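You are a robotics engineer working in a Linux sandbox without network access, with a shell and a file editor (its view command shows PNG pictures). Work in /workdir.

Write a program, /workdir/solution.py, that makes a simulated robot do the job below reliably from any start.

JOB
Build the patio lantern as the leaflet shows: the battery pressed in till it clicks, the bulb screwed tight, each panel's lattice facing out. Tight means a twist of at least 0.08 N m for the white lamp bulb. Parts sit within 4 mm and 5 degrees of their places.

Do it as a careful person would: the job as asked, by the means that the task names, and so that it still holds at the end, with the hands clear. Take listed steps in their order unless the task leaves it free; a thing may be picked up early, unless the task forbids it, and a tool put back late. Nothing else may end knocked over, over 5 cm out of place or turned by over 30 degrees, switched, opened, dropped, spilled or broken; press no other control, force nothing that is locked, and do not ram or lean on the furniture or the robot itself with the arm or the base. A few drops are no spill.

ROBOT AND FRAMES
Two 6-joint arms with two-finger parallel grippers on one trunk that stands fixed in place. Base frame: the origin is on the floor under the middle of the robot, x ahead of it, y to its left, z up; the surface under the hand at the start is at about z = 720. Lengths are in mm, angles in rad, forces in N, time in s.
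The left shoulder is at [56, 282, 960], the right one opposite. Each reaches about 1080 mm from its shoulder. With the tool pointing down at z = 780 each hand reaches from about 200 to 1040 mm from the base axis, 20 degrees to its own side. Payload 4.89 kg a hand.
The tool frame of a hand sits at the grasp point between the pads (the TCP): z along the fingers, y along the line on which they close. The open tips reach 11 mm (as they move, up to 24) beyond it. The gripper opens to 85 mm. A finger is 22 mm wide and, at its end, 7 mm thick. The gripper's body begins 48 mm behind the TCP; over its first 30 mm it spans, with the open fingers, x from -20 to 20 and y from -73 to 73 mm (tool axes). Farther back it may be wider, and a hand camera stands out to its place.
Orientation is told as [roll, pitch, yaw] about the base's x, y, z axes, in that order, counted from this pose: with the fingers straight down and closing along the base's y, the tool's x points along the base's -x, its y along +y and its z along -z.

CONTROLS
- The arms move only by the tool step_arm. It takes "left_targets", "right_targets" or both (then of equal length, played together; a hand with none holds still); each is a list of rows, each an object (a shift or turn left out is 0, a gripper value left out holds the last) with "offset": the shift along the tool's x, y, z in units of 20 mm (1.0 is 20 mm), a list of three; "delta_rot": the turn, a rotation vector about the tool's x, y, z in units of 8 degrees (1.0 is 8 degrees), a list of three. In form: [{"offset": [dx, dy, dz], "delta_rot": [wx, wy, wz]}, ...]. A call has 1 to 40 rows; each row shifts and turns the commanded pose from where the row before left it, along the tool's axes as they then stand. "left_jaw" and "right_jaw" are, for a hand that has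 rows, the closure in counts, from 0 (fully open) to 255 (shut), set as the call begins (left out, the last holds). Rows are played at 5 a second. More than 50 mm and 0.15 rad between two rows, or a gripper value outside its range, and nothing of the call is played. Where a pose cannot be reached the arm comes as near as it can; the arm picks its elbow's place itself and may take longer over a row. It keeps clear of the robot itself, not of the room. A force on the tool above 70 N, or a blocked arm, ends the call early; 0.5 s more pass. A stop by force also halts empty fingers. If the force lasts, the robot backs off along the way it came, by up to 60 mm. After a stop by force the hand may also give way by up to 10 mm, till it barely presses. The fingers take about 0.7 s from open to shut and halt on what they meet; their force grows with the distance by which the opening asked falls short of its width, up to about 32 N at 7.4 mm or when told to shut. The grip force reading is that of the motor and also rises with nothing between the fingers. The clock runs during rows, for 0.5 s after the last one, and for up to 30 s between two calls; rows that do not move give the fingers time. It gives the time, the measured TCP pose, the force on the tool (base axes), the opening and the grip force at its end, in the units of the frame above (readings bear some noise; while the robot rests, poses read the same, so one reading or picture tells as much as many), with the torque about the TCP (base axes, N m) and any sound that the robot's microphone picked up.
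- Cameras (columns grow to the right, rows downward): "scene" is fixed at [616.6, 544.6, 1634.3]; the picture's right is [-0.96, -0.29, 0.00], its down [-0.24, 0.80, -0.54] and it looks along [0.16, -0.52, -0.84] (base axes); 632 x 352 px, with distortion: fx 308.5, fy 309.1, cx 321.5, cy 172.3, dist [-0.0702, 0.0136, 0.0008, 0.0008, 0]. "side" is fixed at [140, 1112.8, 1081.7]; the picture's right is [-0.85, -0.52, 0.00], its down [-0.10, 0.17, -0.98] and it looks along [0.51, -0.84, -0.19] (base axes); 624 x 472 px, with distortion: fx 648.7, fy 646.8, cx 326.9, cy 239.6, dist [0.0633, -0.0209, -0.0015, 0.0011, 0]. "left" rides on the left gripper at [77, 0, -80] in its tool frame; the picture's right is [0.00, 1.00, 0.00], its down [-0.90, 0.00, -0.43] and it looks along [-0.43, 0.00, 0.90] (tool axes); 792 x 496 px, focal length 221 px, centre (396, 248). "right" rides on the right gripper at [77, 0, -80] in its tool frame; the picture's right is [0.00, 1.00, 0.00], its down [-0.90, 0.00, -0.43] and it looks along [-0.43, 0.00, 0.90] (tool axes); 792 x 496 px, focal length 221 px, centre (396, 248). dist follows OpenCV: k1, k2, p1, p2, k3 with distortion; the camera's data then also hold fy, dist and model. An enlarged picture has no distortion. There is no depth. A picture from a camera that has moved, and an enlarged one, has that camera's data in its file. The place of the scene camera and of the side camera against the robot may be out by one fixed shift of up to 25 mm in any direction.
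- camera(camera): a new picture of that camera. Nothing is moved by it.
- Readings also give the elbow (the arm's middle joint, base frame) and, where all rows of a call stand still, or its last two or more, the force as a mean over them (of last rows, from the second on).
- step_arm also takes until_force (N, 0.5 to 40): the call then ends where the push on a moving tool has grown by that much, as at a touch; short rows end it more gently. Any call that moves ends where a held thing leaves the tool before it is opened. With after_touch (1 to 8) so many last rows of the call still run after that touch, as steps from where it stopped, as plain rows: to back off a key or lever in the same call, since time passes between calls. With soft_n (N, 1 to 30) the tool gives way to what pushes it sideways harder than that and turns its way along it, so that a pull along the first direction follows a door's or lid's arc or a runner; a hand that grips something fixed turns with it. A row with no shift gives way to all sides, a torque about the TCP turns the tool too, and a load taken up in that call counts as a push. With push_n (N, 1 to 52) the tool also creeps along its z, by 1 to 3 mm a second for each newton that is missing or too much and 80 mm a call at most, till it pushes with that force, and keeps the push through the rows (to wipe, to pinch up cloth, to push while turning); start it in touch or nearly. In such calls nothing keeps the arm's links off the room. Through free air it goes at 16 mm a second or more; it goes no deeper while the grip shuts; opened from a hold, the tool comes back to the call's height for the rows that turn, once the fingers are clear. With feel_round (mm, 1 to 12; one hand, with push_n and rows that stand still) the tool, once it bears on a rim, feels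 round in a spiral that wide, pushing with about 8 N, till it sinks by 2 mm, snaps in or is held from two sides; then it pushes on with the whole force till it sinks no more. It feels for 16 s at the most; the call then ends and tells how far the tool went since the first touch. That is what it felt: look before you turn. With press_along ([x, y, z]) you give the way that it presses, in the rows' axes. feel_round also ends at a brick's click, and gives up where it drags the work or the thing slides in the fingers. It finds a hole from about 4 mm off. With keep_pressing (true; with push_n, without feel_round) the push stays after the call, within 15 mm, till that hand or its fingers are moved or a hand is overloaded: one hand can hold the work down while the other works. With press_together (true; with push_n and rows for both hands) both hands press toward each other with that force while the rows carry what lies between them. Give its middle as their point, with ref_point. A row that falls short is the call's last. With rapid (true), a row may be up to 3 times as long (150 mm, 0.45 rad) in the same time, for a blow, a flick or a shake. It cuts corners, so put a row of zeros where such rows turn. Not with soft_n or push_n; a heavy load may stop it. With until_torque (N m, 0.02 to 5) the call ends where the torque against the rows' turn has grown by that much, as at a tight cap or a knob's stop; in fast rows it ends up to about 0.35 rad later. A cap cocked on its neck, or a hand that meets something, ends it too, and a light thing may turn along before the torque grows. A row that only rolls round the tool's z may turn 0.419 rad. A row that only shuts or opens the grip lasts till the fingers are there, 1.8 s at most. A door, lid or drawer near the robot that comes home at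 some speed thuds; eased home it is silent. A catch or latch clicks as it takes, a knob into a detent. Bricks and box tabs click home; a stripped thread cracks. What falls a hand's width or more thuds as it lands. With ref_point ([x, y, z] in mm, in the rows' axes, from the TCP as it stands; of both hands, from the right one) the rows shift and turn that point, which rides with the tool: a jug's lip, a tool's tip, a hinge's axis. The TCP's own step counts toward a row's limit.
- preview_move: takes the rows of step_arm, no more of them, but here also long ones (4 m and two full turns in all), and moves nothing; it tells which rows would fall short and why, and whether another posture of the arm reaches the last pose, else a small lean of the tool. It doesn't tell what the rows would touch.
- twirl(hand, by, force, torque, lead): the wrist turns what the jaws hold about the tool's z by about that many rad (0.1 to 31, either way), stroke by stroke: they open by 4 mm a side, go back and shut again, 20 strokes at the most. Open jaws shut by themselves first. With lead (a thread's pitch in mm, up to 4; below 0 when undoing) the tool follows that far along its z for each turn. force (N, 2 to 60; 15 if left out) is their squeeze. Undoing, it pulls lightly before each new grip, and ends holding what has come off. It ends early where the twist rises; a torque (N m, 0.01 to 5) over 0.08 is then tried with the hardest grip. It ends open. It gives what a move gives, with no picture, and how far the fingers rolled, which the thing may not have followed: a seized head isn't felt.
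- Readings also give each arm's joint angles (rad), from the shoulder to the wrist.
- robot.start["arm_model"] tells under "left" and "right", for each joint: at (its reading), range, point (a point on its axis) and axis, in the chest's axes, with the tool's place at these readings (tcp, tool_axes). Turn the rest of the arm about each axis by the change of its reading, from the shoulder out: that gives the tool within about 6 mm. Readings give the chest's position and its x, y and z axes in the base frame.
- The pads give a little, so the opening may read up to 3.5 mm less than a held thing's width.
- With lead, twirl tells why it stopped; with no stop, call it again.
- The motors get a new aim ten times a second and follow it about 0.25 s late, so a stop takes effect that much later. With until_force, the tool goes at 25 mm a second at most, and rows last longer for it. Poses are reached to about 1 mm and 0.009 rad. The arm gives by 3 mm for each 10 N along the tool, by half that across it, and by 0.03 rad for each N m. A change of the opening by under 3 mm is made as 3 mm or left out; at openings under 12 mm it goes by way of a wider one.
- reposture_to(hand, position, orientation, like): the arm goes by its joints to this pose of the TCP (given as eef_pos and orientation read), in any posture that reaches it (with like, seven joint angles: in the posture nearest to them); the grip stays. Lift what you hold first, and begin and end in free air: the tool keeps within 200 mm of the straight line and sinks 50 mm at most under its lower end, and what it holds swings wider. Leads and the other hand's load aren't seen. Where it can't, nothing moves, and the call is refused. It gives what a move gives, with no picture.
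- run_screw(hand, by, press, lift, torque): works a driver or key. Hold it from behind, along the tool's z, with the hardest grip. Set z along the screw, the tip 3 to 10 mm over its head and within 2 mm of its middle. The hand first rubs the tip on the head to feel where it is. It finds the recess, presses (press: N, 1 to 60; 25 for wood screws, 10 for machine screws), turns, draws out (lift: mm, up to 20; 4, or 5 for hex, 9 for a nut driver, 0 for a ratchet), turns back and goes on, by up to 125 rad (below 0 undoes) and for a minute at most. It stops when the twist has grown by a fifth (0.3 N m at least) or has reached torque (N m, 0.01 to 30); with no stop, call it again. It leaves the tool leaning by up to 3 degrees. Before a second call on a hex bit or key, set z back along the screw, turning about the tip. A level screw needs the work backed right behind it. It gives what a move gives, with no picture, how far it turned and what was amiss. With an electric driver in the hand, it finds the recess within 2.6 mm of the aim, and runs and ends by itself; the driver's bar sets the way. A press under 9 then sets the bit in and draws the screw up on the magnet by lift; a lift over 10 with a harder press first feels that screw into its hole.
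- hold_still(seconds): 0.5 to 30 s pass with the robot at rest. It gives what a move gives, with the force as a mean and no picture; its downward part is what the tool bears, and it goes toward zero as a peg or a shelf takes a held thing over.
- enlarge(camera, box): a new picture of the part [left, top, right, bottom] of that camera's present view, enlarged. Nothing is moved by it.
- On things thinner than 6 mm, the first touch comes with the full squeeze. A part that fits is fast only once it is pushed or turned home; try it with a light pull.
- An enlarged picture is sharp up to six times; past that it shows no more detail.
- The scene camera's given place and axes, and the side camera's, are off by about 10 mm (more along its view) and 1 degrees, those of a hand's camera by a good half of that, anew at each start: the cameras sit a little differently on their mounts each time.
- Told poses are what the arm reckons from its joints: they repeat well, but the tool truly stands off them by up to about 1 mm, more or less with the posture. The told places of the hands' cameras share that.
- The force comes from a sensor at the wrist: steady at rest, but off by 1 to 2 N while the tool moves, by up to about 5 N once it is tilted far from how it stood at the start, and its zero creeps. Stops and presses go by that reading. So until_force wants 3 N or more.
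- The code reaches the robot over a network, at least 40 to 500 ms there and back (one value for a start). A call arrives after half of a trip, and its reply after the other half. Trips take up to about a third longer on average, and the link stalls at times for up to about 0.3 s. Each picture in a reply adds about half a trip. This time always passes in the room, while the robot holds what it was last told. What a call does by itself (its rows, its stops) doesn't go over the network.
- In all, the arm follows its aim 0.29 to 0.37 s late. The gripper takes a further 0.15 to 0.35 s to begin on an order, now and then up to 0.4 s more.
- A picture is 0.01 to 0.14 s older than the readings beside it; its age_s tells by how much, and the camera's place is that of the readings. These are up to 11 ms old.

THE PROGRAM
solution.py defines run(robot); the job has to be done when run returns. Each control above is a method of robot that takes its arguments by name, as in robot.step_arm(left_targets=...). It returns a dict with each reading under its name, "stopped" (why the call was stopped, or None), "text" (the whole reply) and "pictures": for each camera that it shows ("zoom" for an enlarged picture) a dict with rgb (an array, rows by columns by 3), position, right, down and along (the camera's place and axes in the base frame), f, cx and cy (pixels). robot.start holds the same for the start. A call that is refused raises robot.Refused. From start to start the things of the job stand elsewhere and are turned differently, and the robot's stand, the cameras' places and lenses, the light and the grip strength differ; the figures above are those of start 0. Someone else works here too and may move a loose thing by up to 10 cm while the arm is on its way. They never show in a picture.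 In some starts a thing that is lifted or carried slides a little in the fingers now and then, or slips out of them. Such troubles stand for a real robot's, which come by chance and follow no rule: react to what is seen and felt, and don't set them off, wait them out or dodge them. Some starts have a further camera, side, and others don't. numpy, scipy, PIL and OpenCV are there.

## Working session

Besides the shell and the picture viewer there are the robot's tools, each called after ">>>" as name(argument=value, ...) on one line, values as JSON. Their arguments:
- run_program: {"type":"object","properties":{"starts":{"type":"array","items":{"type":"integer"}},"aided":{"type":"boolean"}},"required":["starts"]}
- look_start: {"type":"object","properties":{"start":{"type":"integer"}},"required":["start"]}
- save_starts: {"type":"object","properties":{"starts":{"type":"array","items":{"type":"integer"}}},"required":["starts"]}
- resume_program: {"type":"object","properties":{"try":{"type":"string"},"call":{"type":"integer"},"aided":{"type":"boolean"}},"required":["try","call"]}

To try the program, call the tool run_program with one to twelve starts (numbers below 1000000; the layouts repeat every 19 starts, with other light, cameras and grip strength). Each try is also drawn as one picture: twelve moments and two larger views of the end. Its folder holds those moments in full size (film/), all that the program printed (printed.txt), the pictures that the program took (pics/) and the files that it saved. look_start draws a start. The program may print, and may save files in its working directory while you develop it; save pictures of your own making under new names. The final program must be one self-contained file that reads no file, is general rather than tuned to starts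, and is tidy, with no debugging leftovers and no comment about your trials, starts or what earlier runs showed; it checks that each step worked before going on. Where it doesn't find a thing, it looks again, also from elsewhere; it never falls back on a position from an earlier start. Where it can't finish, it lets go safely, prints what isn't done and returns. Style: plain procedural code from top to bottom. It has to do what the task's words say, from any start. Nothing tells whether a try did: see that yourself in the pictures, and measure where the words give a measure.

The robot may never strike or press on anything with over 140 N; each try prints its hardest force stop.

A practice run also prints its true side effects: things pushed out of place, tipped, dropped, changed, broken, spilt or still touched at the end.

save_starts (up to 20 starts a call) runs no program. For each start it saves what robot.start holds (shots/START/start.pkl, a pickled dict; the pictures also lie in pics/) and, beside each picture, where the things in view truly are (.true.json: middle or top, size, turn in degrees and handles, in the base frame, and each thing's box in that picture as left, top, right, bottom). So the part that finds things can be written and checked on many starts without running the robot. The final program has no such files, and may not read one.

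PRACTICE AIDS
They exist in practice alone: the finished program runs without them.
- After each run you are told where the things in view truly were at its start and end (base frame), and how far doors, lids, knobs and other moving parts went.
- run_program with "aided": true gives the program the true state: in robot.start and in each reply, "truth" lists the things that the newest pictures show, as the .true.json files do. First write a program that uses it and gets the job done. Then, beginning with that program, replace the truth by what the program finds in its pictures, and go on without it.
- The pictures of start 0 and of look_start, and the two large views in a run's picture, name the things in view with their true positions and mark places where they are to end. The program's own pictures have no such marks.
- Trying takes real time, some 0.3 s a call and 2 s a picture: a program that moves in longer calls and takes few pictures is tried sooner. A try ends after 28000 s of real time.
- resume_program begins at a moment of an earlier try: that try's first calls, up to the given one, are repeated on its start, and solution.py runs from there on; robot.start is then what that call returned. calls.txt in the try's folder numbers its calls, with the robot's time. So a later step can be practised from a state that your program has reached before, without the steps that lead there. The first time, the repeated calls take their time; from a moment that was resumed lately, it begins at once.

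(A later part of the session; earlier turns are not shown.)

```bash
cd /workdir && cat src/p1_model.py
```

```text
"""Builds the patio lantern: base, battery, bulb, four posts, four panels, roof.

Lengths are in mm and poses are 4 x 4 matrices in the robot's base frame. A part's own frame has its
origin in the middle of its foot and z pointing up, as the part stands in the finished lantern.
"""
from types import SimpleNamespace

import cv2
import numpy as np
from numpy.linalg import inv, norm
from scipy.optimize import least_squares
from scipy.spatial.transform import Rotation


class Setback(Exception):
    """A step did not work out and has to be tried afresh."""


# ---------------------------------------------------------------- poses

def frame(at=(0, 0, 0), x=0.0, y=0.0, z=0.0):
    """The pose at a point, turned about x, then y, then z by so many degrees."""
    pose = np.eye(4)
    pose[:3, :3] = Rotation.from_euler('xyz', [x, y, z], degrees=True).as_matrix()
    pose[:3, 3] = at
    return pose


def pointing(at, yaw=0.0, lean=0.0):
    """A tool pose with the fingers down; a positive lean lowers the camera's side."""
    return frame(at, y=180 - lean, z=yaw)


def screw(change):
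    """The pose made of a shift and a rotation vector."""
    pose = np.eye(4)
    pose[:3, :3] = cv2.Rodrigues(np.array(change[3:6], float))[0]
    pose[:3, 3] = change[:3]
    return pose


def shifted(pose, by):
    pose = pose.copy()
    pose[..., :3, 3] += by
    return pose


def raised(pose, by):
    return shifted(pose, (0, 0, by))


def placed(pose, points):
    """Points given in a pose's frame, seen from outside it."""
    return points @ np.swapaxes(pose[..., :3, :3], -1, -2) + pose[..., None, :3, 3]


def apart(a, b):
    """Distance and angle in degrees between two poses."""
    return norm(a[:3, 3] - b[:3, 3]), np.degrees(Rotation.from_matrix(a[:3, :3].T @ b[:3, :3]).magnitude())


def heading(pose):
    return np.degrees(np.arctan2(pose[1, 0], pose[0, 0]))


def line(start, end, step):
    """Poses on the straight way from one pose to another, both included."""
    turn = Rotation.from_matrix(start[:3, :3].T @ end[:3, :3]).as_rotvec()
    way = end[:3, 3] - start[:3, 3]
    count = max(1, int(np.ceil(max(norm(way) / step, norm(turn) / 0.1))))
    return np.array([shifted(start @ screw(np.r_[0, 0, 0, turn * t]), way * t) for t in np.linspace(0, 1, count + 1)])


# ---------------------------------------------------------------- the kit

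TABLE = 720.0
QUARTERS = (0, 90, 180, 270)

# Each kind of thing as boxes: middle, half size.
SOLIDS = {
    'base': [((0, 0, 6), (82, 82, 6)), ((0, 0, 21), (78, 78, 9)), ((0, 12, 33), (14, 14, 3)), ((0, 12, 41), (4, 4, 6))],
    'battery': [((0, 0, 18), (30, 11, 18))],
    'bulb': [((0, 0, 37), (18, 18, 37))],
    'post': [((0, 0, 78), (10, 10, 78))],
    'panel': [((0, 0, 69.5), (51.5, 2.15, 69.5))],
    'roof': [((0, 0, 5), (76, 76, 5)), ((0, 0, 12), (83, 83, 2)), ((0, 0, 19), (42, 42, 5)), ((0, 0, 40), (12, 12, 16))],
    'post holder': [((0, 0, 17), (35, 125, 17))],
    'panel holder': [((0, 0, 14), (66, 120, 14))],
    'leaflet': [((0, 0, 160), (2, 210, 160))],
}

# Where the parts stand in their holders, and where they belong on the base. A panel's lattice faces its -y.
STORED = {
    'post': [frame((0, y, 10)) for y in (-93, -31, 31, 93)],
    'panel': [frame((0, y + 1, 8), x=3) for y in (-90, -30, 30, 90)],
}
SEATS = {
    'battery': [frame((0, -32, 14))],
    'bulb': [frame((0, 12, 36))],
    'post': [frame(z=turn) @ frame((58, 58, 14)) for turn in QUARTERS],
    'panel': [frame(z=turn) @ frame((0, -58, 30)) for turn in QUARTERS],
    'roof': [frame((0, 0, 160))],
}
# How far above its seat a part first meets the lantern, and the turns about z that leave it the same.
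DEPTH = {'battery': 16, 'bulb': 11, 'post': 16, 'panel': 140, 'roof': 10}
TURNS = {'battery': (0, 180), 'bulb': range(0, 360, 30), 'post': QUARTERS, 'panel': (0,), 'roof': QUARTERS}


def outline(kind):
    """Points along the edges of a thing's boxes."""
    points = []
    for middle, half in SOLIDS[kind]:
        ticks = [np.linspace(-1, 1, int(h / 9) + 2) for h in half]
        grid = np.stack(np.meshgrid(*ticks), -1).reshape(-1, 3)
        points.append(middle + grid[(abs(grid) == 1).sum(1) >= 2] * half)
    return np.vstack(points)


def add_thing(cell, kind, pose, on=None):
    thing = SimpleNamespace(kind=kind, pose=pose, on=on, number=len(cell.things))
    cell.things.append(thing)
    return thing


def all_of(cell, kind):
    return [thing for thing in cell.things if thing.kind == kind]


def the(cell, kind):
    return all_of(cell, kind)[0]


def riders(cell, thing):
    return [other for other in cell.things if other.on is thing]


def relocate(cell, thing, pose):
    """Notes a thing's new pose; what stands in it goes along."""
    for rider in riders(cell, thing):
        rider.pose = pose @ inv(thing.pose) @ rider.pose
    thing.pose = pose


def upright(thing):
    return thing.pose[2, 2] > 0.9


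# ---------------------------------------------------------------- the arms

SIDE = {'left': 1.0, 'right': -1.0}
OTHER = {'left': 'right', 'right': 'left'}
SHOULDER = np.array([60.0, 420.0, 960.0])
TRUNK = np.array([200.0, 480.0, 1080.0])
UPPER_ARM, FOREARM, WRIST_ASIDE, WRIST_AHEAD, TOOL_LENGTH = 425.0, 392.0, 134.0, 100.0, 242.0
JOINT_LOW = np.array([-2.9, -1.55, 0.25, -1.05, 0.35, -2.98])
JOINT_HIGH = np.array([2.9, 1.9, 2.65, 4.6, 2.8, 2.98])

# Balls (x, y, z, radius) round the gripper's body, its camera and the wrist, in the tool's frame.
HAND_BALLS = np.array([
    (0, 0, -68, 24), (0, 42, -88, 26), (0, -42, -88, 26), (0, 0, -108, 40), (0, 0, -150, 42), (0, 0, -195, 42),
    (0, 0, -242, 45), (0, 0, -275, 42), (50, 0, -110, 24), (82, 0, -91, 32)], float)


def turned(vectors, axis, angles):
    """Each vector turned about a coordinate axis by its own angle."""
    i, j = (axis + 1) % 3, (axis + 2) % 3
    result = vectors.copy()
    result[:, i] = np.cos(angles) * vectors[:, i] - np.sin(angles) * vectors[:, j]
    result[:, j] = np.sin(angles) * vectors[:, i] + np.cos(angles) * vectors[:, j]
    return result


def joints_for(hand, tools):
    """Joint angles for a stack of tool poses; NaN where the arm cannot get there."""
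    mirror = np.array([1, SIDE[hand], 1])
    x, z = tools[:, :3, 0] * mirror, tools[:, :3, 2] * mirror
    wrist = tools[:, :3, 3] * mirror - TOOL_LENGTH * z - SHOULDER
    with np.errstate(invalid='ignore'):
        out = np.sqrt(wrist[:, 0] ** 2 + wrist[:, 1] ** 2 - WRIST_ASIDE ** 2)
        swing = np.arctan2(wrist[:, 1], wrist[:, 0]) + np.arctan2(WRIST_ASIDE, out)
        x, z = turned(x, 2, -swing), turned(z, 2, -swing)
        bend, pitch = np.arccos(-z[:, 1]), np.arctan2(-z[:, 0], -z[:, 2])
        ahead, up = out - WRIST_AHEAD * np.cos(pitch), wrist[:, 2] + WRIST_AHEAD * np.sin(pitch)
        elbow = np.arccos((ahead ** 2 + up ** 2 - UPPER_ARM ** 2 - FOREARM ** 2) / (2 * UPPER_ARM * FOREARM))
    lift = np.arctan2(ahead, up) - np.arctan2(FOREARM * np.sin(elbow), UPPER_ARM + FOREARM * np.cos(elbow))
    x = turned(turned(x, 1, -pitch), 0, -bend)
    joints = np.c_[-swing, lift, elbow, lift + elbow - pitch, bend, np.arctan2(x[:, 2], -x[:, 0])]
    joints[np.isnan(elbow)] = np.nan
    return joints


def reachable(hand, tools, spare=0.0):
    """Which poses lie inside the joints' ranges, with that many rad to spare."""
    joints = joints_for(hand, tools)
    return np.all((joints > JOINT_LOW + spare) & (joints < JOINT_HIGH - spare), 1)


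def arm_points(hand, joints):
    """Elbow, end of the forearm and the two wrist joints for a stack of joint angles."""
    slope, pitch, none = joints[:, 1] + joints[:, 2], joints[:, 1] + joints[:, 2] - joints[:, 3], 0 * joints[:, 0]
    elbow = UPPER_ARM * np.c_[np.sin(joints[:, 1]), none, np.cos(joints[:, 1])]
    end = elbow + FOREARM * np.c_[np.sin(slope), none, np.cos(slope)]
    inner = end - (0, WRIST_ASIDE, 0)
    outer = inner + WRIST_AHEAD * np.c_[np.cos(pitch), none, -np.sin(pitch)]
    return [(turned(point, 2, -joints[:, 0]) + SHOULDER) * (1, SIDE[hand], 1) for point in (elbow, end, inner, outer)]


def tools_for(hand, joints):
    """Tool poses for a stack of joint angles."""
    axes = []
    for axis in ((-1.0, 0, 0), (0, -1.0, 0)):
        axis = turned(turned(np.tile(axis, (len(joints), 1)), 1, joints[:, 5]), 0, joints[:, 4])
        axis = turned(turned(axis, 1, joints[:, 1] + joints[:, 2] - joints[:, 3]), 2, -joints[:, 0])
        axes.append(axis * (1, SIDE[hand], 1))
    x, z = axes
    tools = np.tile(np.eye(4), (len(joints), 1, 1))
    tools[:, :3] = np.stack([x, np.cross(z, x), z, arm_points(hand, joints)[3] + TOOL_LENGTH * z], -1)
    return tools


def tip_reach(opening):
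    """How far the finger tips reach beyond the TCP."""
    return 24.3 - 57 * (1 - np.sqrt(1 - (opening / 114 - 0.104) ** 2))


def finger_balls(opening):
    tip, half = tip_reach(opening), opening / 2
    links = ((half + 1, tip - 10, 11), (half + 7, tip - 32, 13), (0.6 * half + 26, tip - 68, 22))
    return np.array([(0, side * y, z, radius) for y, z, radius in links for side in (1, -1)])


def arm_balls(hand, tools, opening):
    """Middles and radii of balls that cover the arm at each tool pose; the first four are the fingers."""
    elbow, end, inner, outer = arm_points(hand, joints_for(hand, tools))
    links = [elbow + (end - elbow) * t for t in np.linspace(0, 1, 6)]
    links += [end + (inner - end) * t for t in (-0.2, 0.5, 1)] + [inner + (outer - inner) * t for t in (-0.25, 0.5)]
    own = np.vstack([finger_balls(opening), HAND_BALLS])
    middles = np.concatenate([placed(tools, own[:, :3]), np.stack(links, 1)], 1)
    return middles, np.r_[own[:, 3], 65, np.full(len(links) - 1, 46)]


def gaps(points, things):
    """Each point's distance from the nearest of these things."""
    nearest = np.full(points.shape[:-1], 1000.0)
    for thing in things:
        local = (points - thing.pose[:3, 3]) @ thing.pose[:3, :3]
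        for middle, half in SOLIDS[thing.kind]:
            nearest = np.minimum(nearest, norm(np.maximum(abs(local - middle) - half, 0), axis=-1))
    return nearest


def room(cell, hand, tools, opening, ignore=(), load=None, other_arm=True):
    """The least gap, at each tool pose, between the arm with its load and all else; negative out of reach."""
    least = np.full(len(tools), -100.0)
    fine = reachable(hand, tools, -0.03)
    if not fine.any():
        return least
    things = [thing for thing in cell.things if thing.on not in (hand, 'lost') and not any(thing is x for x in ignore)]
    middles, radii = arm_balls(hand, tools[fine], opening)
    gap = (gaps(middles, things) - radii).min(1)
    gap = np.minimum(gap, (middles[:, 4:, 2] - radii[4:]).min(1) - TABLE)
    gap = np.minimum(gap, (norm(np.maximum(abs(middles) - TRUNK, 0), axis=-1) - radii).min(1))
    if load is not None:
        gap = np.minimum(gap, gaps(placed(tools[fine], load), things).min(1))
    if other_arm:
        others, other_radii = arm_balls(OTHER[hand], tool_pose(cell, OTHER[hand])[None], 85)
        between = norm(middles[:, :, None] - others[0], axis=-1) - radii[:, None] - other_radii
        gap = np.minimum(gap, between.min((1, 2)) - 30)
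    least[fine] = gap
    return least
```

```bash
cd /workdir && cat src/p2_motion.py
```

```text
# ---------------------------------------------------------------- moving

STILL = {'offset': [0, 0, 0]}
HIGHWAY = TABLE + 190


def tool_pose(cell, hand):
    return frame(cell.reading[hand + '_eef_pos'], *np.degrees(cell.reading[hand + '_orientation'])) @ frame(y=180)


def opening_of(cell, hand):
    return cell.reading[hand + '_opening']


def held_by(cell, hand):
    return next((thing for thing in cell.things if thing.on == hand), None)


def take_reading(cell, reply):
    cell.reading = reply
    for hand in SIDE:
        thing = held_by(cell, hand)
        if thing:
            relocate(cell, thing, tool_pose(cell, hand) @ inv(thing.grip))
    return reply


def rebase(cell, hand):
    """Counts further moves from where the hand is measured to be."""
    cell.aim[hand] = tool_pose(cell, hand)


def play(cell, hand, rows, opening=None, **options):
    """Plays rows of any number, and tells whether they all ran."""
    if opening is not None:
        options[hand + '_jaw'] = int(round(255 * (1 - opening / 85)))
    for first in range(0, len(rows), 40):
        reply = take_reading(cell, cell.robot.step_arm(**{hand + '_targets': rows[first:first + 40]}, **options))
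        cut_short = bool(reply['stopped']) or 'out of reach' in reply['text']
        if cut_short or 'push_n' in options:
            rebase(cell, hand)
        thing = held_by(cell, hand)
        if thing and ('left the tool' in reply['text'] or opening_of(cell, hand) < thing.width - 2.5):
            thing.on = 'lost'
            raise Setback(f'the {thing.kind} slipped out of the fingers')
        if cut_short:
            return False
    return True


def follow(cell, hand, path, opening=None, rest=0, **options):
    """Moves along poses that begin at the hand's present aim, and tells whether nothing stopped it."""
    steps = inv(path[:-1]) @ path[1:]
    turns = Rotation.from_matrix(steps[:, :3, :3]).as_rotvec() / np.radians(8)
    rows = [{'offset': (step[:3, 3] / 20).tolist(), 'delta_rot': turn.tolist()} for step, turn in zip(steps, turns)]
    cell.aim[hand] = path[-1]
    return play(cell, hand, rows + [STILL] * rest, opening, **options)


def set_jaws(cell, hand, opening):
    play(cell, hand, [STILL] * 2, opening)


def glide(cell, hand, goal, step=25.0, **options):
    return follow(cell, hand, line(cell.aim[hand], goal, step), **options)


def settle(cell, hand):
    """Makes up for what the hand, in free air, stands off its aim."""
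    goal = cell.aim[hand]
    for _ in range(2):
        distance, angle = apart(tool_pose(cell, hand), goal)
        if distance > 1.5 or angle > 0.5:
            rebase(cell, hand)
            glide(cell, hand, goal, 10, rest=1)


def go(cell, hand, goal, step=25.0):
    """Moves in a straight line through free air."""
    if not glide(cell, hand, goal, step, rest=1):
        raise Setback(f'the {hand} hand was stopped on its way')
    settle(cell, hand)


def ascent(hand, tool, height):
    """The way up to a height, drawn in toward the shoulder where the arm's reach asks for it."""
    inward = SHOULDER * (1, SIDE[hand], 1) - tool[:3, 3]
    inward[2] = 0
    pulls = np.arange(0, 200, 4.0)[:, None] * inward / norm(inward)
    path = [tool]
    for rise in np.arange(12, height - tool[2, 3] + 12, 12.0):
        choices = shifted(np.tile(raised(tool, rise), (len(pulls), 1, 1)), pulls)
        path.append(choices[np.argmax(reachable(hand, choices, -0.01))])


def route(cell, hand, start, goal, opening, load=None, ignore=(), other_arm=True):
    """A clear way up, across and down again as three stacks of poses, or None."""
    hanging = np.vstack([(0, 0, 24)] + ([load] if load is not None else []))
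    lowest = max(pose[2, 3] - placed(pose, hanging)[:, 2].min() for pose in (start, goal))
    ends = room(cell, hand, np.array([start, goal]), opening, ignore, load, other_arm)
    for extra in (0, 35, 70, 120, 180):
        height = max(HIGHWAY + lowest, min(start[2, 3], goal[2, 3])) + extra
        up, down = ascent(hand, start, height), ascent(hand, goal, height)[::-1]
        first, last = joints_for(hand, np.array([up[-1], down[0]]))
        if np.isnan(first + last).any():
            continue
        count = int(max(abs(last - first).max() / 0.04, apart(up[-1], down[0])[0] / 12)) + 2
        across = tools_for(hand, np.linspace(first, last, count))
        needed = (min(12, ends[0] - 2), min(15, ends.min() + 5), min(12, ends[1] - 2))
        legs = (up, across, down)
        if all(room(cell, hand, leg, opening, ignore, load, other_arm).min() >= gap for leg, gap in zip(legs, needed)):
            return legs
    return None


def load_of(kind, grip):
    """A held thing's outline in the tool's frame."""
    return placed(inv(grip), outline(kind))


def thinned(path):
    """As few of a path's poses as the length of a row allows."""
    kept = [path[0]]
    for pose, following in zip(path[1:], path[2:]):
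        distance, angle = apart(kept[-1], following)
        if distance > 38 or angle > 7:
            kept.append(pose)
    return np.vstack([path[:1]] + [line(a, b, 45)[1:] for a, b in zip(kept, kept[1:] + [path[-1]])])


def travel(cell, hand, goal, opening=None):
    """Takes the hand over everything on the table to a pose in free air."""
    thing = held_by(cell, hand)
    load = load_of(thing.kind, thing.grip) if thing else None
    width = max(opening_of(cell, hand), opening or 0)
    legs = route(cell, hand, cell.aim[hand], goal, width, load)
    if legs is None and apart(tool_pose(cell, OTHER[hand]), parking(OTHER[hand]))[0] > 20:
        park(cell, OTHER[hand])
        legs = route(cell, hand, cell.aim[hand], goal, width, load)
    if legs is None:
        raise Setback(f'there is no clear way for the {hand} hand')
    for leg, jaws, rest in zip(legs, (None, opening, None), (0, 1, 2)):
        if len(leg) > 1 and not follow(cell, hand, thinned(leg), jaws, rest):
            raise Setback(f'the {hand} hand was stopped on its way')
    settle(cell, hand)


def parking(hand):
    return pointing((470, 540 * SIDE[hand], TABLE + 360), -45 * SIDE[hand], 20)


def park(cell, hand):
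    if apart(tool_pose(cell, hand), parking(hand))[0] > 20:
        travel(cell, hand, parking(hand))
```

```bash
cd /workdir && cat src/p3_vision.py
```

```text
# ---------------------------------------------------------------- the edges that things show

def edge(a, b):
    """Points along a straight edge, each followed by the edge's direction."""
    a, b = np.array(a, float), np.array(b, float)
    count = max(2, int(round(norm(b - a) ** 0.7 / 1.8)))
    along = (np.arange(count)[:, None] + 0.75) / (count + 0.5)
    return np.c_[a + (b - a) * along, np.tile((b - a) / norm(b - a), (count, 1))]


def corners_of(half_x, half_y, z, x=0.0, y=0.0):
    return [(x + i * half_x, y + j * half_y, z) for i, j in ((1, 1), (-1, 1), (-1, -1), (1, -1))]


def loop(corners):
    return np.vstack([edge(a, b) for a, b in zip(corners, corners[1:] + corners[:1])])


def struts(lower, upper):
    return np.vstack([edge(a, b) for a, b in zip(lower, upper)])


def block(half_x, half_y, bottom, top):
    lower, upper = corners_of(half_x, half_y, bottom), corners_of(half_x, half_y, top)
    return np.vstack([loop(lower), loop(upper), struts(lower, upper)])


def circle(radius, z, y=0.0, count=20):
    cos, sin = np.cos(np.arange(count) * 2 * np.pi / count), np.sin(np.arange(count) * 2 * np.pi / count)
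    return np.c_[radius * cos, y + radius * sin, np.full(count, z), -sin, cos, np.zeros(count)]


def carried(pose, edges):
    return np.c_[placed(pose, edges[:, :3]), edges[:, 3:] @ pose[:3, :3].T]


def post_end(z):
    """The outline of a post's end, with a groove in each side."""
    side = [((10, -10, z), (10, -2.8, z)), ((10, 2.8, z), (10, 10, z)), ((6, -2.8, z), (6, 2.8, z))]
    return np.vstack([carried(frame(z=turn), edge(a, b)) for turn in QUARTERS for a, b in side])


EDGES = {
    'base': np.vstack([loop(corners_of(78, 78, 30)), loop(corners_of(32.3, 13.3, 30, 0, -32)), circle(20, 36, 12)]
                      + [loop(corners_of(12.3, 12.3, 30, x, y)) for x in (-58, 58) for y in (-58, 58)]),
    'battery': block(30, 11, 0, 36),
    'post': np.vstack([post_end(0), post_end(156), struts(corners_of(10, 10, 0), corners_of(10, 10, 156))]),
    'panel': block(51.5, 2.15, 0, 139),
    'roof': np.vstack([loop(corners_of(83, 83, 14)), block(12, 12, 32, 56)]),
    'post holder': np.vstack([loop(corners_of(35, 125, 34)), loop(corners_of(35, 125, 0))]),
    'panel holder': np.vstack([loop(corners_of(66, 120, 28)), loop(corners_of(66, 120, 0))]),
}


def bulb_edges(eye):
    """The bulb's contour as seen from a point in its own frame."""
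    facing = frame(z=np.degrees(np.arctan2(eye[1], eye[0])))
    distance = max(np.hypot(eye[0], eye[1]), 1e-6)
    sides = []
    for radius, bottom, top in ((17, 0, 14), (18, 14, 56)):
        if distance > radius:
            x, y = radius ** 2 / distance, radius * np.sqrt(1 - (radius / distance) ** 2)
            sides += [edge((x, side * y, bottom), (x, side * y, top)) for side in (1, -1)]
    foot = circle(17, 0, count=24)
    foot = foot[(foot[:, 0] * distance > 17 ** 2) | (eye[2] < 0)]
    away = np.hypot(distance, eye[2] - 56)
    towards = frame((0, 0, 56), y=np.degrees(np.arctan2(distance, eye[2] - 56)))
    dome = carried(towards, circle(18 * np.sqrt(1 - (18 / away) ** 2), 18 ** 2 / away, count=32))
    return carried(facing, np.vstack(sides + [foot, dome[dome[:, 2] >= 56]]))


def hand_boxes(opening):
    """The gripper as boxes in the tool's frame, for what it hides."""
    tip, half = tip_reach(opening), opening / 2
    boxes = [((0, 0, -64), (20, 30 + half / 2, 18)), ((0, 0, -190), (36, 40, 105))]
    for side in (1, -1):
        boxes += [((0, side * (half + 4), tip - 19), (12, 4.5, 20)), ((0, side * (half + 14), tip - 44), (15, 14, 26))]
    return boxes


def unhidden(cell, eye, points, skip=None):
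    """Which points the eye sees past the things and the hands."""
    solids = [(thing.pose, SOLIDS[thing.kind]) for thing in cell.things
              if thing.on != 'lost' and thing is not skip and thing.kind != 'leaflet']
    solids += [(tool_pose(cell, hand), hand_boxes(opening_of(cell, hand))) for hand in SIDE]
    seen = np.ones(len(points), bool)
    for pose, boxes in solids:
        start = (points - pose[:3, 3]) @ pose[:3, :3]
        way = (eye - points) @ pose[:3, :3] + 1e-9
        for middle, half in boxes:
            a, b = [(middle - start + side * (np.array(half) - 0.3)) / way for side in (-1, 1)]
            seen &= np.maximum(np.minimum(a, b).max(1), 0) > np.minimum(np.maximum(a, b).min(1), 1)
    return seen


def edges_seen(cell, view, thing, with_riders=True):
    """The edges of a thing, and of what stands in it, that a view should show."""
    eye = view.pose[:3, 3]
    parts = []
    for part in [thing] + (riders(cell, thing) if with_riders else []):
        if part.kind == 'bulb':
            edges = carried(part.pose, bulb_edges(placed(inv(part.pose), eye[None])[0]))
        else:
            edges = carried(part.pose, EDGES[part.kind])
        parts.append(edges[unhidden(cell, eye, edges[:, :3], part if part.kind == 'bulb' else None)])
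    edges = np.vstack(parts)
    rays = edges[:, :3] - eye
    crossing = norm(np.cross(rays, edges[:, 3:]), axis=1) > 0.08 * norm(rays, axis=1)
    return edges[crossing & in_picture(view, edges[:, :3])]


# ---------------------------------------------------------------- pictures

WIDTH, HEIGHT, FOCAL = 792, 496, 221.1
MOUNT = frame((77, 0, -80), y=-25.5) @ frame(z=90)


def pixels(view, points):
    local = (points - view.pose[:3, 3]) @ view.pose[:3, :3]
    return view.centre + view.focal * local[..., :2] / np.maximum(local[..., 2:], 1e-3)


def in_picture(view, points):
    at = pixels(view, points)
    return np.all((at > 5) & (at < np.array(view.rgb.shape[1::-1]) - 5), -1)


def sample(image, at):
    at = (at - 0.5).astype(np.float32)
    return cv2.remap(image, at[..., 0], at[..., 1], cv2.INTER_LINEAR)


def view_from(cell, hand, picture):
    pose = np.eye(4)
    pose[:3, :3] = Rotation.from_matrix(np.array([picture['right'], picture['down'], picture['along']]).T).as_matrix()
    pose[:3, 3] = picture['position']
    rgb = cv2.GaussianBlur(np.asarray(picture['rgb'], np.float32), (0, 0), 0.8)
    return SimpleNamespace(hand=hand, rgb=rgb, pose=pose @ cell.mount_error[hand], focal=picture['f'],
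                           centre=np.array([picture['cx'], picture['cy']]), field=None)


def picture_of(cell, hand, points, margin=15):
    """A hand's picture, enlarged to just hold these points and so many mm round them."""
    pose = tool_pose(cell, hand) @ MOUNT @ cell.mount_error[hand]
    whole = np.array([WIDTH, HEIGHT])
    camera = SimpleNamespace(pose=pose, focal=FOCAL, centre=whole / 2)
    spread = margin * np.vstack([np.eye(3), -np.eye(3)])
    at = np.clip(pixels(camera, (points[:, None] + spread).reshape(-1, 3)), 0, whole)
    size = whole * np.clip((np.ptp(at, axis=0) / whole).max(), 1 / 6, 1)
    corner = np.clip((at.min(0) + at.max(0) - size) / 2, 0, whole - size)
    box = [int(value) for value in np.r_[corner, corner + size]]
    return view_from(cell, hand, cell.robot.enlarge(camera=hand, box=box)['pictures']['zoom'])


def edge_field(view):
    """For each pixel, how plainly an edge runs there, as the cosine and sine of its doubled angle."""
    if view.field is None:
        light = view.rgb.mean(2, keepdims=True) + 25
        gx, gy = [cv2.Sobel(view.rgb, cv2.CV_32F, *order, scale=1 / 8) / light for order in ((1, 0), (0, 1))]
        doubled = np.dstack([(gy * gy - gx * gx).sum(2), -2 * (gx * gy).sum(2)])
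        view.field = doubled / (norm(doubled, axis=2, keepdims=True) + 0.05 ** 2)
    return view.field


# ---------------------------------------------------------------- fitting things to pictures

def scores(view, edges, turns, shifts, blur):
    """How well edges lie on the picture's, for each turn (a pose) followed by each shift; blur is in mm."""
    total = np.zeros((len(turns), len(shifts)), np.float32)
    if len(edges):
        depth = norm(edges[:, :3].mean(0) + shifts.mean(0) - view.pose[:3, 3])
        sigma = max(1.0, blur * view.focal / depth)
        field = cv2.GaussianBlur(edge_field(view), (0, 0), sigma) * max(1.0, sigma / 1.5)
        moves = (shifts @ view.pose[:3, :3]).astype(np.float32)
        for i, turn in enumerate(turns):
            local = carried(inv(view.pose) @ turn, edges).astype(np.float32)
            x, y, z = [local[:, k] + moves[:, k:k + 1] for k in range(3)]
            x, y = x / z, y / z
            dx, dy = local[:, 3] - x * local[:, 5], local[:, 4] - y * local[:, 5]
            u, v = [float(view.focal) * value + float(centre) - 0.5 for value, centre in zip((x, y), view.centre)]
            found = cv2.remap(field, u, v, cv2.INTER_LINEAR)
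            total[i] = ((found[..., 0] * (dx * dx - dy * dy) + found[..., 1] * 2 * dx * dy) / (dx * dx + dy * dy + 1e-6)).sum(1)
    return total


def grid(*ranges):
    return np.stack(np.meshgrid(*ranges, indexing='ij'), -1).reshape(-1, len(ranges))


def steps(reach, step):
    return np.arange(-reach, reach + step / 2, step)


def middle_of(thing):
    return placed(thing.pose, np.array([SOLIDS[thing.kind][0][0]], float))[0]


def nudge(cell, views, thing, pivot, turns, shifts, blur=1.3):
    """Moves a thing's pose to the best of some turns and shifts, given in the pivot's frame."""
    turns, shifts = [pivot @ turn @ inv(pivot) for turn in turns], shifts @ pivot[:3, :3].T
    total = sum(scores(view, edges_seen(cell, view, thing), turns, shifts, blur) for view in views)
    i, j = np.unravel_index(np.argmax(total), total.shape)
    relocate(cell, thing, shifted(turns[i] @ thing.pose, shifts[j]))


def match_edges(view, edges, reach):
    """For each edge point: the direction across it, how far that way the picture's edge lies, and mm per pixel."""
    points = edges[:, :3]
    across = np.cross(points - view.pose[:3, 3], edges[:, 3:])
    across /= norm(across, axis=1, keepdims=True)
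    at = pixels(view, points)
    along = pixels(view, points + edges[:, 3:]) - at
    along /= norm(along, axis=1, keepdims=True)
    normal = np.c_[-along[:, 1], along[:, 0]]
    scale = 1 / ((pixels(view, points + across) - at) * normal).sum(1)
    offsets = steps(16, 0.5)
    line_at = at[:, None] + offsets[:, None] * normal[:, None]
    profile = np.mean([sample(view.rgb, line_at + k * along[:, None]) for k in (-3, -1.5, 0, 1.5, 3)], 0)
    slope = norm(profile[:, 2:] - profile[:, :-2], axis=2)
    before, here, after = slope[:, :-2], slope[:, 1:-1], slope[:, 2:]
    contrast = here / (profile[:, 2:-2].mean(2) + 25)
    nearness = offsets[2:-2] / np.maximum(reach / abs(scale), 2)[:, None]
    merit = np.sqrt(contrast) * np.exp(-1.5 * nearness ** 2)
    merit *= (here > before) & (here >= after) & (contrast > 0.03) & (abs(nearness) < 1.3)
    best = np.arange(len(points)), merit.argmax(1)
    between = 0.25 * (before[best] - after[best]) / np.minimum(before[best] - 2 * here[best] + after[best], -1e-6)
    return across, np.where(merit[best] > 0, (offsets[2:-2][best[1]] + between) * scale, np.nan), abs(scale)


def refine(cell, views, movers):
    """Fits poses to the pictures' edges. A mover is a thing, a pivot, and its doubt in mm and degrees about that.

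    All views but the first may give a little, as the two arms do not quite agree on where they are.
    """
    views = views[:1] + [SimpleNamespace(**vars(view)) for view in views[1:]]
    things = [mover[0] for mover in movers]
    movers = movers + [(view, view.pose, (1, 1, 1, 0.2, 0.2, 0.1)) for view in views[1:]]
    doubt = np.concatenate([np.r_[spread[:3], np.radians(spread[3:])] for _, _, spread in movers])
    moved = np.zeros(len(doubt))
    for reach in (2.5, 2.0, 1.5, 1.0, 0.8):
        slopes, misses = [np.zeros((0, len(doubt)))], [np.zeros(0)]
        for view in views:
            for thing in things:
                edges = edges_seen(cell, view, thing)
                if len(edges):
                    across, miss, scale = match_edges(view, edges, reach)
                    blocks = [((mover is thing) - (mover is view)) * np.c_[
                        across @ pivot[:3, :3], np.cross(edges[:, :3] - pivot[:3, 3], across) @ pivot[:3, :3]]
                        for mover, pivot, _ in movers]
                    noise, found = 0.2 + 0.6 * scale, np.isfinite(miss)
                    slopes.append((np.hstack(blocks) * doubt / noise[:, None])[found])
                    misses.append((miss / noise)[found])
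        slopes, misses, step = np.vstack(slopes), np.concatenate(misses), np.zeros(len(doubt))
        for _ in range(6):
            weights = 0.3 / (1 + ((misses - slopes @ step) / reach) ** 2) ** 2
            step = np.linalg.solve((slopes.T * weights) @ slopes + np.eye(len(doubt)), (slopes.T * weights) @ misses - moved)
        moved += step
        for (mover, pivot, _), change in zip(movers, (step * doubt).reshape(-1, 6)):
            relocate(cell, mover, pivot @ screw(change) @ inv(pivot) @ mover.pose)
    return [agreement(cell, views, thing) for thing in things]


def agreement(cell, views, thing):
    """The share of a thing's edges that the pictures show where they should be."""
    hits = count = 0
    for view in views:
        edges = edges_seen(cell, view, thing)
        if len(edges):
            _, miss, scale = match_edges(view, edges, 0.8)
            hits, count = hits + np.sum(abs(miss) < 0.4 + 0.8 * scale), count + len(edges)
    return hits / max(count, 25)
```

```bash
cd /workdir && cat src/p4_steps.py
```

```text
# ---------------------------------------------------------------- taking and leaving things

def make_grip(pose, width, cost, spare=24):
    """A tool pose in the thing's frame, the thing's width there and the opening to come with."""
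    return SimpleNamespace(pose=pose, width=width, cost=cost, opening=min(width + spare, 84))


def by_the_tips(at, yaw, lean, width):
    """The tool pose whose finger tips, shut on that width, reach down to a point."""
    return pointing(np.add(at, (0, 0, 11 * abs(np.sin(np.radians(lean))))), yaw, lean) @ frame((0, 0, -tip_reach(width)))


def top_grips(kind):
    """Ways to take an upright thing from above."""
    if kind == 'base':
        return [make_grip(by_the_tips((0, 12, 30.5), yaw, lean, 40), 40, abs(lean), 18)
                for yaw in range(0, 360, 15) for lean in (0, 8, 16, 24)]
    height, width, yaws, leans = {
        'battery': (44, 22, (0, 180), (0, 10, -10)),
        'bulb': (59, 36, range(0, 360, 30), (0,)),
        'post': (146, 20, QUARTERS, (0, 10, -10, 20, -20, 30, -30)),
        'panel': (134, 4.3, (0, 180), (0, 8, -8, 16, -16, 24, -24)),
        'roof': (58, 24, QUARTERS, (0, 10, -10, 20, -20))}[kind]
    return [make_grip(pointing((0, 0, height), yaw, lean), width, abs(lean)) for yaw in yaws for lean in leans]


def side_grips(thing, leans, turns):
    """Ways to take a lying thing; without a turn, a positive lean points the fingers toward its foot."""
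    middle, half = SOLIDS[thing.kind][0]
    at = placed(thing.pose, np.array([middle], float))[0]
    at[2] = max(TABLE + 2.5, at[2] - 15)
    grips = []
    for turn in turns:
        yaw = np.degrees(np.arctan2(thing.pose[1, 2], thing.pose[0, 2])) + 180 + turn
        width = 2 * half[np.argmax(abs(frame(z=yaw)[:3, 1] @ thing.pose[:3, :3]))]
        grips += [make_grip(inv(thing.pose) @ by_the_tips(at, yaw, lean, width), width, abs(lean - leans[0]) + 40 * (width > 65))
                  for lean in leans if width < 76]
    return grips


def lifted(thing, tool, by):
    """The tool's pose drawn back the way that the thing comes off its place."""
    return shifted(tool, by * (thing.pose[:3, 2] if upright(thing) else np.array([0, 0, 1.0])))


def strain(hand, tools):
    """A cost that grows with a stretched arm, a far rolled wrist and a reach across to the other side."""
    joints = joints_for(hand, tools)
    across = np.maximum(-SIDE[hand] * tools[:, 1, 3], 0)
    return 60 * np.maximum(0.55 - joints[:, 2], 0) + 1.5 * joints[:, 5] ** 2 + 0.08 * across


def access(cell, hand, thing, tools, opening):
    """The room that the open hand has at each of these grips and on the way down to it."""
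    above = lifted(thing, tools, 50)
    gap = np.minimum(*(room(cell, hand, poses, opening, (thing,), other_arm=False) for poses in (tools, above)))
    return np.where(reachable(hand, tools) & reachable(hand, above), gap, -100)


def landings(cell, hand, thing, grip, goal):
    """The cost of each of a goal's poses for a thing held like this; infinite where it cannot be done."""
    tools = goal.poses @ grip.pose
    ignore = (thing, goal.on)
    fine = room(cell, hand, tools, grip.opening, ignore, other_arm=False) > 6
    fine &= reachable(hand, tools) & reachable(hand, raised(tools, goal.hover + 10))
    return np.where(fine, goal.costs + strain(hand, raised(tools, goal.hover)), np.inf)


def plan_move(cell, thing, grips, goal):
    """The hand and grip with which a thing is best taken to a goal, or None."""
    choices = []
    for hand in SIDE:
        for grip in grips:
            gap = access(cell, hand, thing, thing.pose @ grip.pose[None], grip.opening)[0]
            if gap > 4:
                above = lifted(thing, thing.pose @ grip.pose, 50)
                costs = landings(cell, hand, thing, grip, goal) + grip.cost + strain(hand, above[None])
                costs += max(20 - gap, 0) + 4 * (hand != cell.hand)
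                choices += [(costs[i], hand, grip, above, goal.poses[i]) for i in np.argsort(costs)[:3] if costs[i] < np.inf]
    for _, hand, grip, above, target in sorted(choices, key=lambda choice: choice[0])[:30]:
        end = raised(target @ grip.pose, goal.hover)
        if route(cell, hand, above, end, grip.width, load_of(thing.kind, grip.pose), (thing,), False):
            return hand, grip
    return None


def take_hand(cell, hand):
    """Makes this the working hand and gets the other out of its way."""
    cell.hand = hand
    park(cell, OTHER[hand])


def reach_for(cell, hand, thing, grip):
    """Brings the open hand over a thing and sees that the thing is still there."""
    take_hand(cell, hand)
    expected = thing.pose
    travel(cell, hand, lifted(thing, thing.pose @ grip.pose, 50), grip.opening)
    look_at(cell, hand, thing)
    distance, angle = apart(expected, thing.pose)
    if distance > 12 or angle > 8:
        raise Setback(f'the {thing.kind} is not where it was')
    go(cell, hand, lifted(thing, thing.pose @ grip.pose, 35))


def close_on(cell, hand, thing, grip):
    set_jaws(cell, hand, 0)
    if abs(opening_of(cell, hand) - grip.width + 0.5) > 2.5:
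        raise Setback(f'the fingers missed the {thing.kind}')
    thing.on, thing.width, thing.grip = hand, opening_of(cell, hand), inv(thing.pose) @ tool_pose(cell, hand)


def pick_up(cell, hand, thing, grip):
    reach_for(cell, hand, thing, grip)
    glide(cell, hand, thing.pose @ grip.pose, 5, until_force=8)
    if apart(tool_pose(cell, hand), thing.pose @ grip.pose)[0] > 3:
        raise Setback(f'the fingers met something on the way to the {thing.kind}')
    close_on(cell, hand, thing, grip)
    go(cell, hand, lifted(thing, cell.aim[hand], 50), 10)


def carry(cell, hand, thing, goal):
    """Takes a held thing to just above the best of a goal's poses and returns that one's index."""
    grip = make_grip(thing.grip, opening_of(cell, hand), 0)
    costs = landings(cell, hand, thing, grip, goal)
    for i in np.argsort(costs)[:8]:
        end = raised(goal.poses[i] @ thing.grip, goal.hover)
        if np.isfinite(costs[i]) and route(cell, hand, tool_pose(cell, hand), end, grip.width, load_of(thing.kind, thing.grip)):
            travel(cell, hand, end)
            return i
    raise Setback(f'there is no clear way for the {thing.kind}')


def let_go(cell, hand, on=None):
    """Opens the hand and draws it up clear of what it held."""
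    thing = held_by(cell, hand)
    if thing:
        thing.on = on
    set_jaws(cell, hand, min(opening_of(cell, hand) + 22, 85))
    go(cell, hand, raised(tool_pose(cell, hand), 45), 12)


def free_spots(cell, thing, radius):
    """Places on the table with room for a thing of that radius, and what speaks against each."""
    x, y = np.meshgrid(np.arange(460, 900, 30.0), np.arange(-540, 541, 30.0))
    spots = np.c_[x.ravel(), y.ravel(), np.full(x.size, TABLE + 5)]
    others = [other for other in cell.things if other is not thing and other.on not in ('lost', *SIDE)]
    gap = gaps(spots, others + cell.reserved) - radius
    edge = np.array([cv2.pointPolygonTest(cell.table, (x, y), True) for x, y, _ in spots]) - radius
    costs = 0.25 * np.maximum(100 - gap, 0) + 0.25 * np.maximum(60 - edge, 0) + 0.02 * norm(spots - thing.pose[:3, 3], axis=1)
    costs += 0.05 * np.maximum(norm(spots[:, :2] - (0, 0), axis=1) - 700, 0)
    order = [i for i in np.argsort(costs) if gap[i] > 25 and edge[i] > 15][:120]
    return spots[order] - (0, 0, 5), costs[order]


def table_goal(cell, thing, attitude, radius):
    """The free places on the table for a thing in that attitude, turned any way."""
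    spots, costs = free_spots(cell, thing, radius)
    turns = np.array([frame(z=yaw) @ attitude for yaw in range(0, 360, 30)])
    poses = shifted(np.tile(turns, (len(spots), 1, 1)), np.repeat(spots, len(turns), 0))
    return SimpleNamespace(poses=poses, costs=np.repeat(costs, len(turns)), hover=25, on=None)


def attitude_of(thing):
    """A thing's pose as it rests, counted from the point on the table under its middle."""
    middle = placed(thing.pose, np.array([SOLIDS[thing.kind][0][0]], float))[0]
    return shifted(thing.pose, (-middle[0], -middle[1], -TABLE))


def set_down(cell, hand, thing, goal):
    target = goal.poses[carry(cell, hand, thing, goal)]
    look_at_load(cell, hand, thing, None)
    go(cell, hand, raised(target, 8) @ thing.grip, 6)
    if glide(cell, hand, raised(target, -15) @ thing.grip, 1.5, until_force=4):
        raise Setback(f'the {thing.kind} did not meet the table')
    rested = shifted(target, (*(thing.pose[:2, 3] - target[:2, 3]), 0))
    let_go(cell, hand)
    relocate(cell, thing, rested)
    look_at(cell, hand, thing)


def transfer(cell, thing, grips, goal):
    """Moves a thing to a place on the table, and tells whether there was a way to do it."""
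    plan = plan_move(cell, thing, grips, goal) if len(goal.poses) else None
    if plan:
        hand, grip = plan
        pick_up(cell, hand, thing, grip)
        set_down(cell, hand, thing, goal)
    return bool(plan)


def stand_up(cell, thing):
    """Stands a lying thing on its foot, fetching it first where the hand has no room to lean."""
    for _ in range(2):
        grips = side_grips(thing, (30, 22), (0,))
        if transfer(cell, thing, grips, table_goal(cell, thing, frame(), 35)):
            break
        goal = table_goal(cell, thing, attitude_of(thing), 45)
        tools = goal.poses @ grips[0].pose
        fine = [(access(cell, hand, thing, tools, grips[0].opening) > 15) & reachable(hand, tools, 0.2) for hand in SIDE]
        goal.costs = np.where(np.any(fine, 0), goal.costs, np.inf)
        if not transfer(cell, thing, side_grips(thing, (0, 12, -12, 24, -24, -36, -48), QUARTERS), goal):
            break
    if not upright(thing):
        raise Setback(f'the {thing.kind} could not be stood up')


# ---------------------------------------------------------------- the base

def workable(cell, site, spare):
    """Whether the hands get at every seat of a base that stands at this pose."""
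    for kind in ('panel', 'post', 'roof', 'bulb', 'battery'):
        grips = np.array([grip.pose for grip in top_grips(kind) if grip.cost <= 20])
        seats = site @ np.array(SEATS[kind])[:, None] @ np.array([frame(z=turn) for turn in TURNS[kind]])
        tools = seats[:, :, None] @ grips
        sources = [thing for thing in all_of(cell, kind) if thing.on is not None]
        fine = np.zeros((len(seats), max(len(sources), 1)), bool)
        for hand in SIDE:
            ends = [reachable(hand, raised(tools, rise).reshape(-1, 4, 4), spare) for rise in (0, DEPTH[kind] + 22)]
            places = (ends[0] & ends[1]).reshape(tools.shape[:3]).any(1)
            picks = np.array([reachable(hand, lifted(thing, thing.pose @ grips, 50), 0.02) for thing in sources]
                             or [np.ones(len(grips), bool)])
            fine |= (places[:, None] & picks).any(-1)
        if not fine.all():
            return False
    return True


def choose_site(cell, base):
    """The nearest pose for the base with room round it and every seat in reach."""
    fixed = [thing for thing in cell.things if thing.kind in ('post holder', 'panel holder', 'leaflet')]
    rim = outline('base')[:64]
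    ranked = []
    for dx in np.arange(-300, 61, 15.0):
        for dy in np.arange(-180, 181, 15.0):
            for turn in (0, 12, -12, 24, -24):
                site = shifted(base.pose @ frame(z=turn), (dx, dy, 0))
                crowding = gaps(placed(site, rim), [the(cell, 'roof')]).min() < 25
                ranked.append((np.hypot(dx, dy) + 2 * abs(turn) + 60 * crowding, site))
    for _, site in sorted(ranked, key=lambda entry: entry[0]):
        corners = placed(site, rim)
        if gaps(corners, fixed).min() < 40 or not workable(cell, site, 0.14):
            continue
        if min(cv2.pointPolygonTest(cell.table, (x, y), True) for x, y, _ in corners) < 15:
            continue
        if gaps(placed(line(base.pose, site, 15), rim), fixed).min() > min(8, gaps(placed(base.pose, rim), fixed).min() - 2):
            return site
    raise Setback('there is no place for the base from which the lantern can be built')


def drag_base(cell, base, site):
    """Slides the base over the table by its lamp holder."""
    way = line(base.pose, site, 15)
    choices = []
    for hand in SIDE:
        for grip in top_grips('base'):
            tools = np.vstack([way @ grip.pose, raised(way[[0, -1]] @ grip.pose, 50)])
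            if reachable(hand, tools).all() and np.ptp(joints_for(hand, tools)[:, 5]) < 3:
                gap = room(cell, hand, tools, grip.opening, (base,), other_arm=False).min()
                pull = abs(tools[0, :3, 1] @ (site - base.pose)[:3, 3]) / max(apart(site, base.pose)[0], 1)
                if gap > 8:
                    choices.append((grip.cost + strain(hand, tools).max() + max(25 - gap, 0) - 5 * pull, hand, grip))
    if not choices:
        raise Setback('the base cannot be taken hold of')
    _, hand, grip = min(choices, key=lambda choice: choice[0])
    reach_for(cell, hand, base, grip)
    go(cell, hand, raised(base.pose @ grip.pose, 8), 8)
    glide(cell, hand, raised(base.pose @ grip.pose, -8), 2, until_force=5)
    if abs(tool_pose(cell, hand)[2, 3] - (base.pose @ grip.pose)[2, 3] + 3) > 4:
        raise Setback('the fingers met something on the way to the base')
    go(cell, hand, base.pose @ grip.pose, 4)
    close_on(cell, hand, base, grip)
    arrived = glide(cell, hand, raised(site @ base.grip, 1), 10)
    let_go(cell, hand)
    relocate(cell, base, frame((*base.pose[:2, 3], TABLE), z=heading(base.pose)))
    look_at(cell, hand, base)
    if not arrived or apart(base.pose, site)[0] > 12 or not workable(cell, base.pose, 0.02):
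        raise Setback('the base did not come along all the way')


def place_base(cell):
    """Brings the base to where the lantern can be built, after clearing its way."""
    base = the(cell, 'base')
    site = choose_site(cell, base)
    way = line(base.pose, site, 30)
    cell.reserved = [SimpleNamespace(kind='base', pose=pose) for pose in way]
    for kind in ('roof', 'battery', 'bulb'):
        thing = the(cell, kind)
        if thing.on is None and gaps(placed(thing.pose, outline(kind)), cell.reserved[1:]).min() < min(
                35, gaps(placed(thing.pose, outline(kind)), [base]).min() - 2) and not np.allclose(site, base.pose):
            if not upright(thing):
                stand_up(cell, thing)
            elif not transfer(cell, thing, top_grips(kind), table_goal(cell, thing, attitude_of(thing), 118 if kind == 'roof' else 35)):
                raise Setback(f'the {kind} cannot be moved out of the way')
    cell.reserved = []
    if not np.allclose(site, base.pose):
        drag_base(cell, base, site)


# ---------------------------------------------------------------- fitting the parts

def seat_goal(cell, kind, seat):
    base = the(cell, 'base')
    poses = np.array([base.pose @ seat @ frame(z=turn) for turn in TURNS[kind]])
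    return SimpleNamespace(poses=poses, costs=np.zeros(len(poses)), hover=DEPTH[kind] + 10, on=base)


def line_up(cell, hand, thing, seat):
    """Holds a part square over its seat, going by the pictures."""
    base = the(cell, 'base')
    for _ in range(4):
        look_at_load(cell, hand, thing, base)
        wanted = raised(base.pose @ seat, DEPTH[thing.kind] + 10)
        distance, angle = apart(thing.pose, wanted)
        if distance > 25:
            travel(cell, hand, wanted @ thing.grip)
        elif distance > 0.5 or angle > 0.3:
            go(cell, hand, wanted @ thing.grip, 6)
        if distance < 2 and angle < 1:
            return
    raise Setback(f'the {thing.kind} could not be lined up')


def standing_proud(cell, thing, seat):
    """How far a part still has to go down."""
    return thing.pose[2, 3] - (the(cell, 'base').pose @ seat)[2, 3]


def lower_in(cell, hand, thing, seat, short):
    """Lowers a part to within so much of its seat, feeling round if it lands on the rim."""
    target = raised(the(cell, 'base').pose @ seat, -3)
    entry = DEPTH[thing.kind]
    glide(cell, hand, raised(target, max(entry - 8, 0)) @ thing.grip, 2, until_force=5)
    if standing_proud(cell, thing, seat) > entry - 3:
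        play(cell, hand, [STILL] * 2, push_n=8, feel_round=4)
        if standing_proud(cell, thing, seat) > entry - 3:
            go(cell, hand, raised(tool_pose(cell, hand), 14), 5)
            return False
    if standing_proud(cell, thing, seat) > short:
        glide(cell, hand, raised(tool_pose(cell, hand), -3 - standing_proud(cell, thing, seat)), 5, until_force=10)
    return standing_proud(cell, thing, seat) < short + 1


def press_battery(cell, hand):
    for force in (22, 32, 42):
        play(cell, hand, [STILL] * 4, push_n=force)
        if 'heard' in cell.reading['text']:
            return
    raise Setback('the battery did not click')


def screw_bulb(cell, hand):
    play(cell, hand, [{'delta_rot': [0, 0, 1.5]}] * 10, push_n=6, until_torque=0.15)
    thing = held_by(cell, hand)
    thing.on = the(cell, 'base')
    for _ in range(3):
        reply = take_reading(cell, cell.robot.twirl(hand=hand, by=25, lead=1.75, torque=0.15))
        rebase(cell, hand)
        if 'rose to the torque' in reply['text']:
            return
    raise Setback('the bulb did not come tight')


def install(cell, thing, seat):
    """Takes one part from wherever it is and fits it."""
    base = the(cell, 'base')
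    if not upright(thing):
        stand_up(cell, thing)
    goal = seat_goal(cell, thing.kind, seat)
    plan = plan_move(cell, thing, top_grips(thing.kind), goal)
    if plan is None:
        raise Setback(f'no hand can take the {thing.kind} to its seat')
    hand, grip = plan
    pick_up(cell, hand, thing, grip)
    goal = seat_goal(cell, thing.kind, seat)
    if thing.kind == 'bulb':
        goal.costs = 30 * abs(joints_for(hand, goal.poses @ thing.grip)[:, 5] - 1.2 * SIDE[hand])
    seat = inv(base.pose) @ goal.poses[carry(cell, hand, thing, goal)]
    for _ in range(3):
        line_up(cell, hand, thing, seat)
        if lower_in(cell, hand, thing, seat, {'battery': 8, 'bulb': 6}.get(thing.kind, 1)):
            break
    else:
        raise Setback(f'the {thing.kind} does not go in')
    if thing.kind == 'battery':
        press_battery(cell, hand)
    elif thing.kind == 'bulb':
        screw_bulb(cell, hand)
    let_go(cell, hand, base)
    thing.pose = base.pose @ seat


def run(robot):
    cell = SimpleNamespace(robot=robot, reading=robot.start, things=[], reserved=[], hand=None, aim={})
    for hand in SIDE:
        rebase(cell, hand)
    survey(cell)
    steps = [lambda: place_base(cell)]
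    for kind in SEATS:
        for k in range(len(SEATS[kind])):
            steps.append(lambda kind=kind: install_next(cell, kind))
    for step in steps:
        for attempt in range(5):
            try:
                step()
                break
            except Setback as trouble:
                print('SETBACK', trouble)
                if held_by(cell, cell.hand):
                    return
                let_go(cell, cell.hand)
                for thing in cell.things:
                    if thing.on == 'lost':
                        thing.on = None
                        if not refind(cell, thing):
                            return
        else:
            return
    for hand in SIDE:
        park(cell, hand)


def install_next(cell, kind):
    base = the(cell, 'base')
    done = [thing for thing in all_of(cell, kind) if thing.on is base]
    seats = [seat for seat in SEATS[kind] if all(apart(base.pose @ seat, thing.pose)[0] > 20 for thing in done)]
    seat = max(seats, key=lambda seat: (base.pose @ seat)[0, 3])
    thing = min((thing for thing in all_of(cell, kind) if thing.on is not base), key=lambda thing: abs(thing.pose[1, 3]))
    install(cell, thing, seat)
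```

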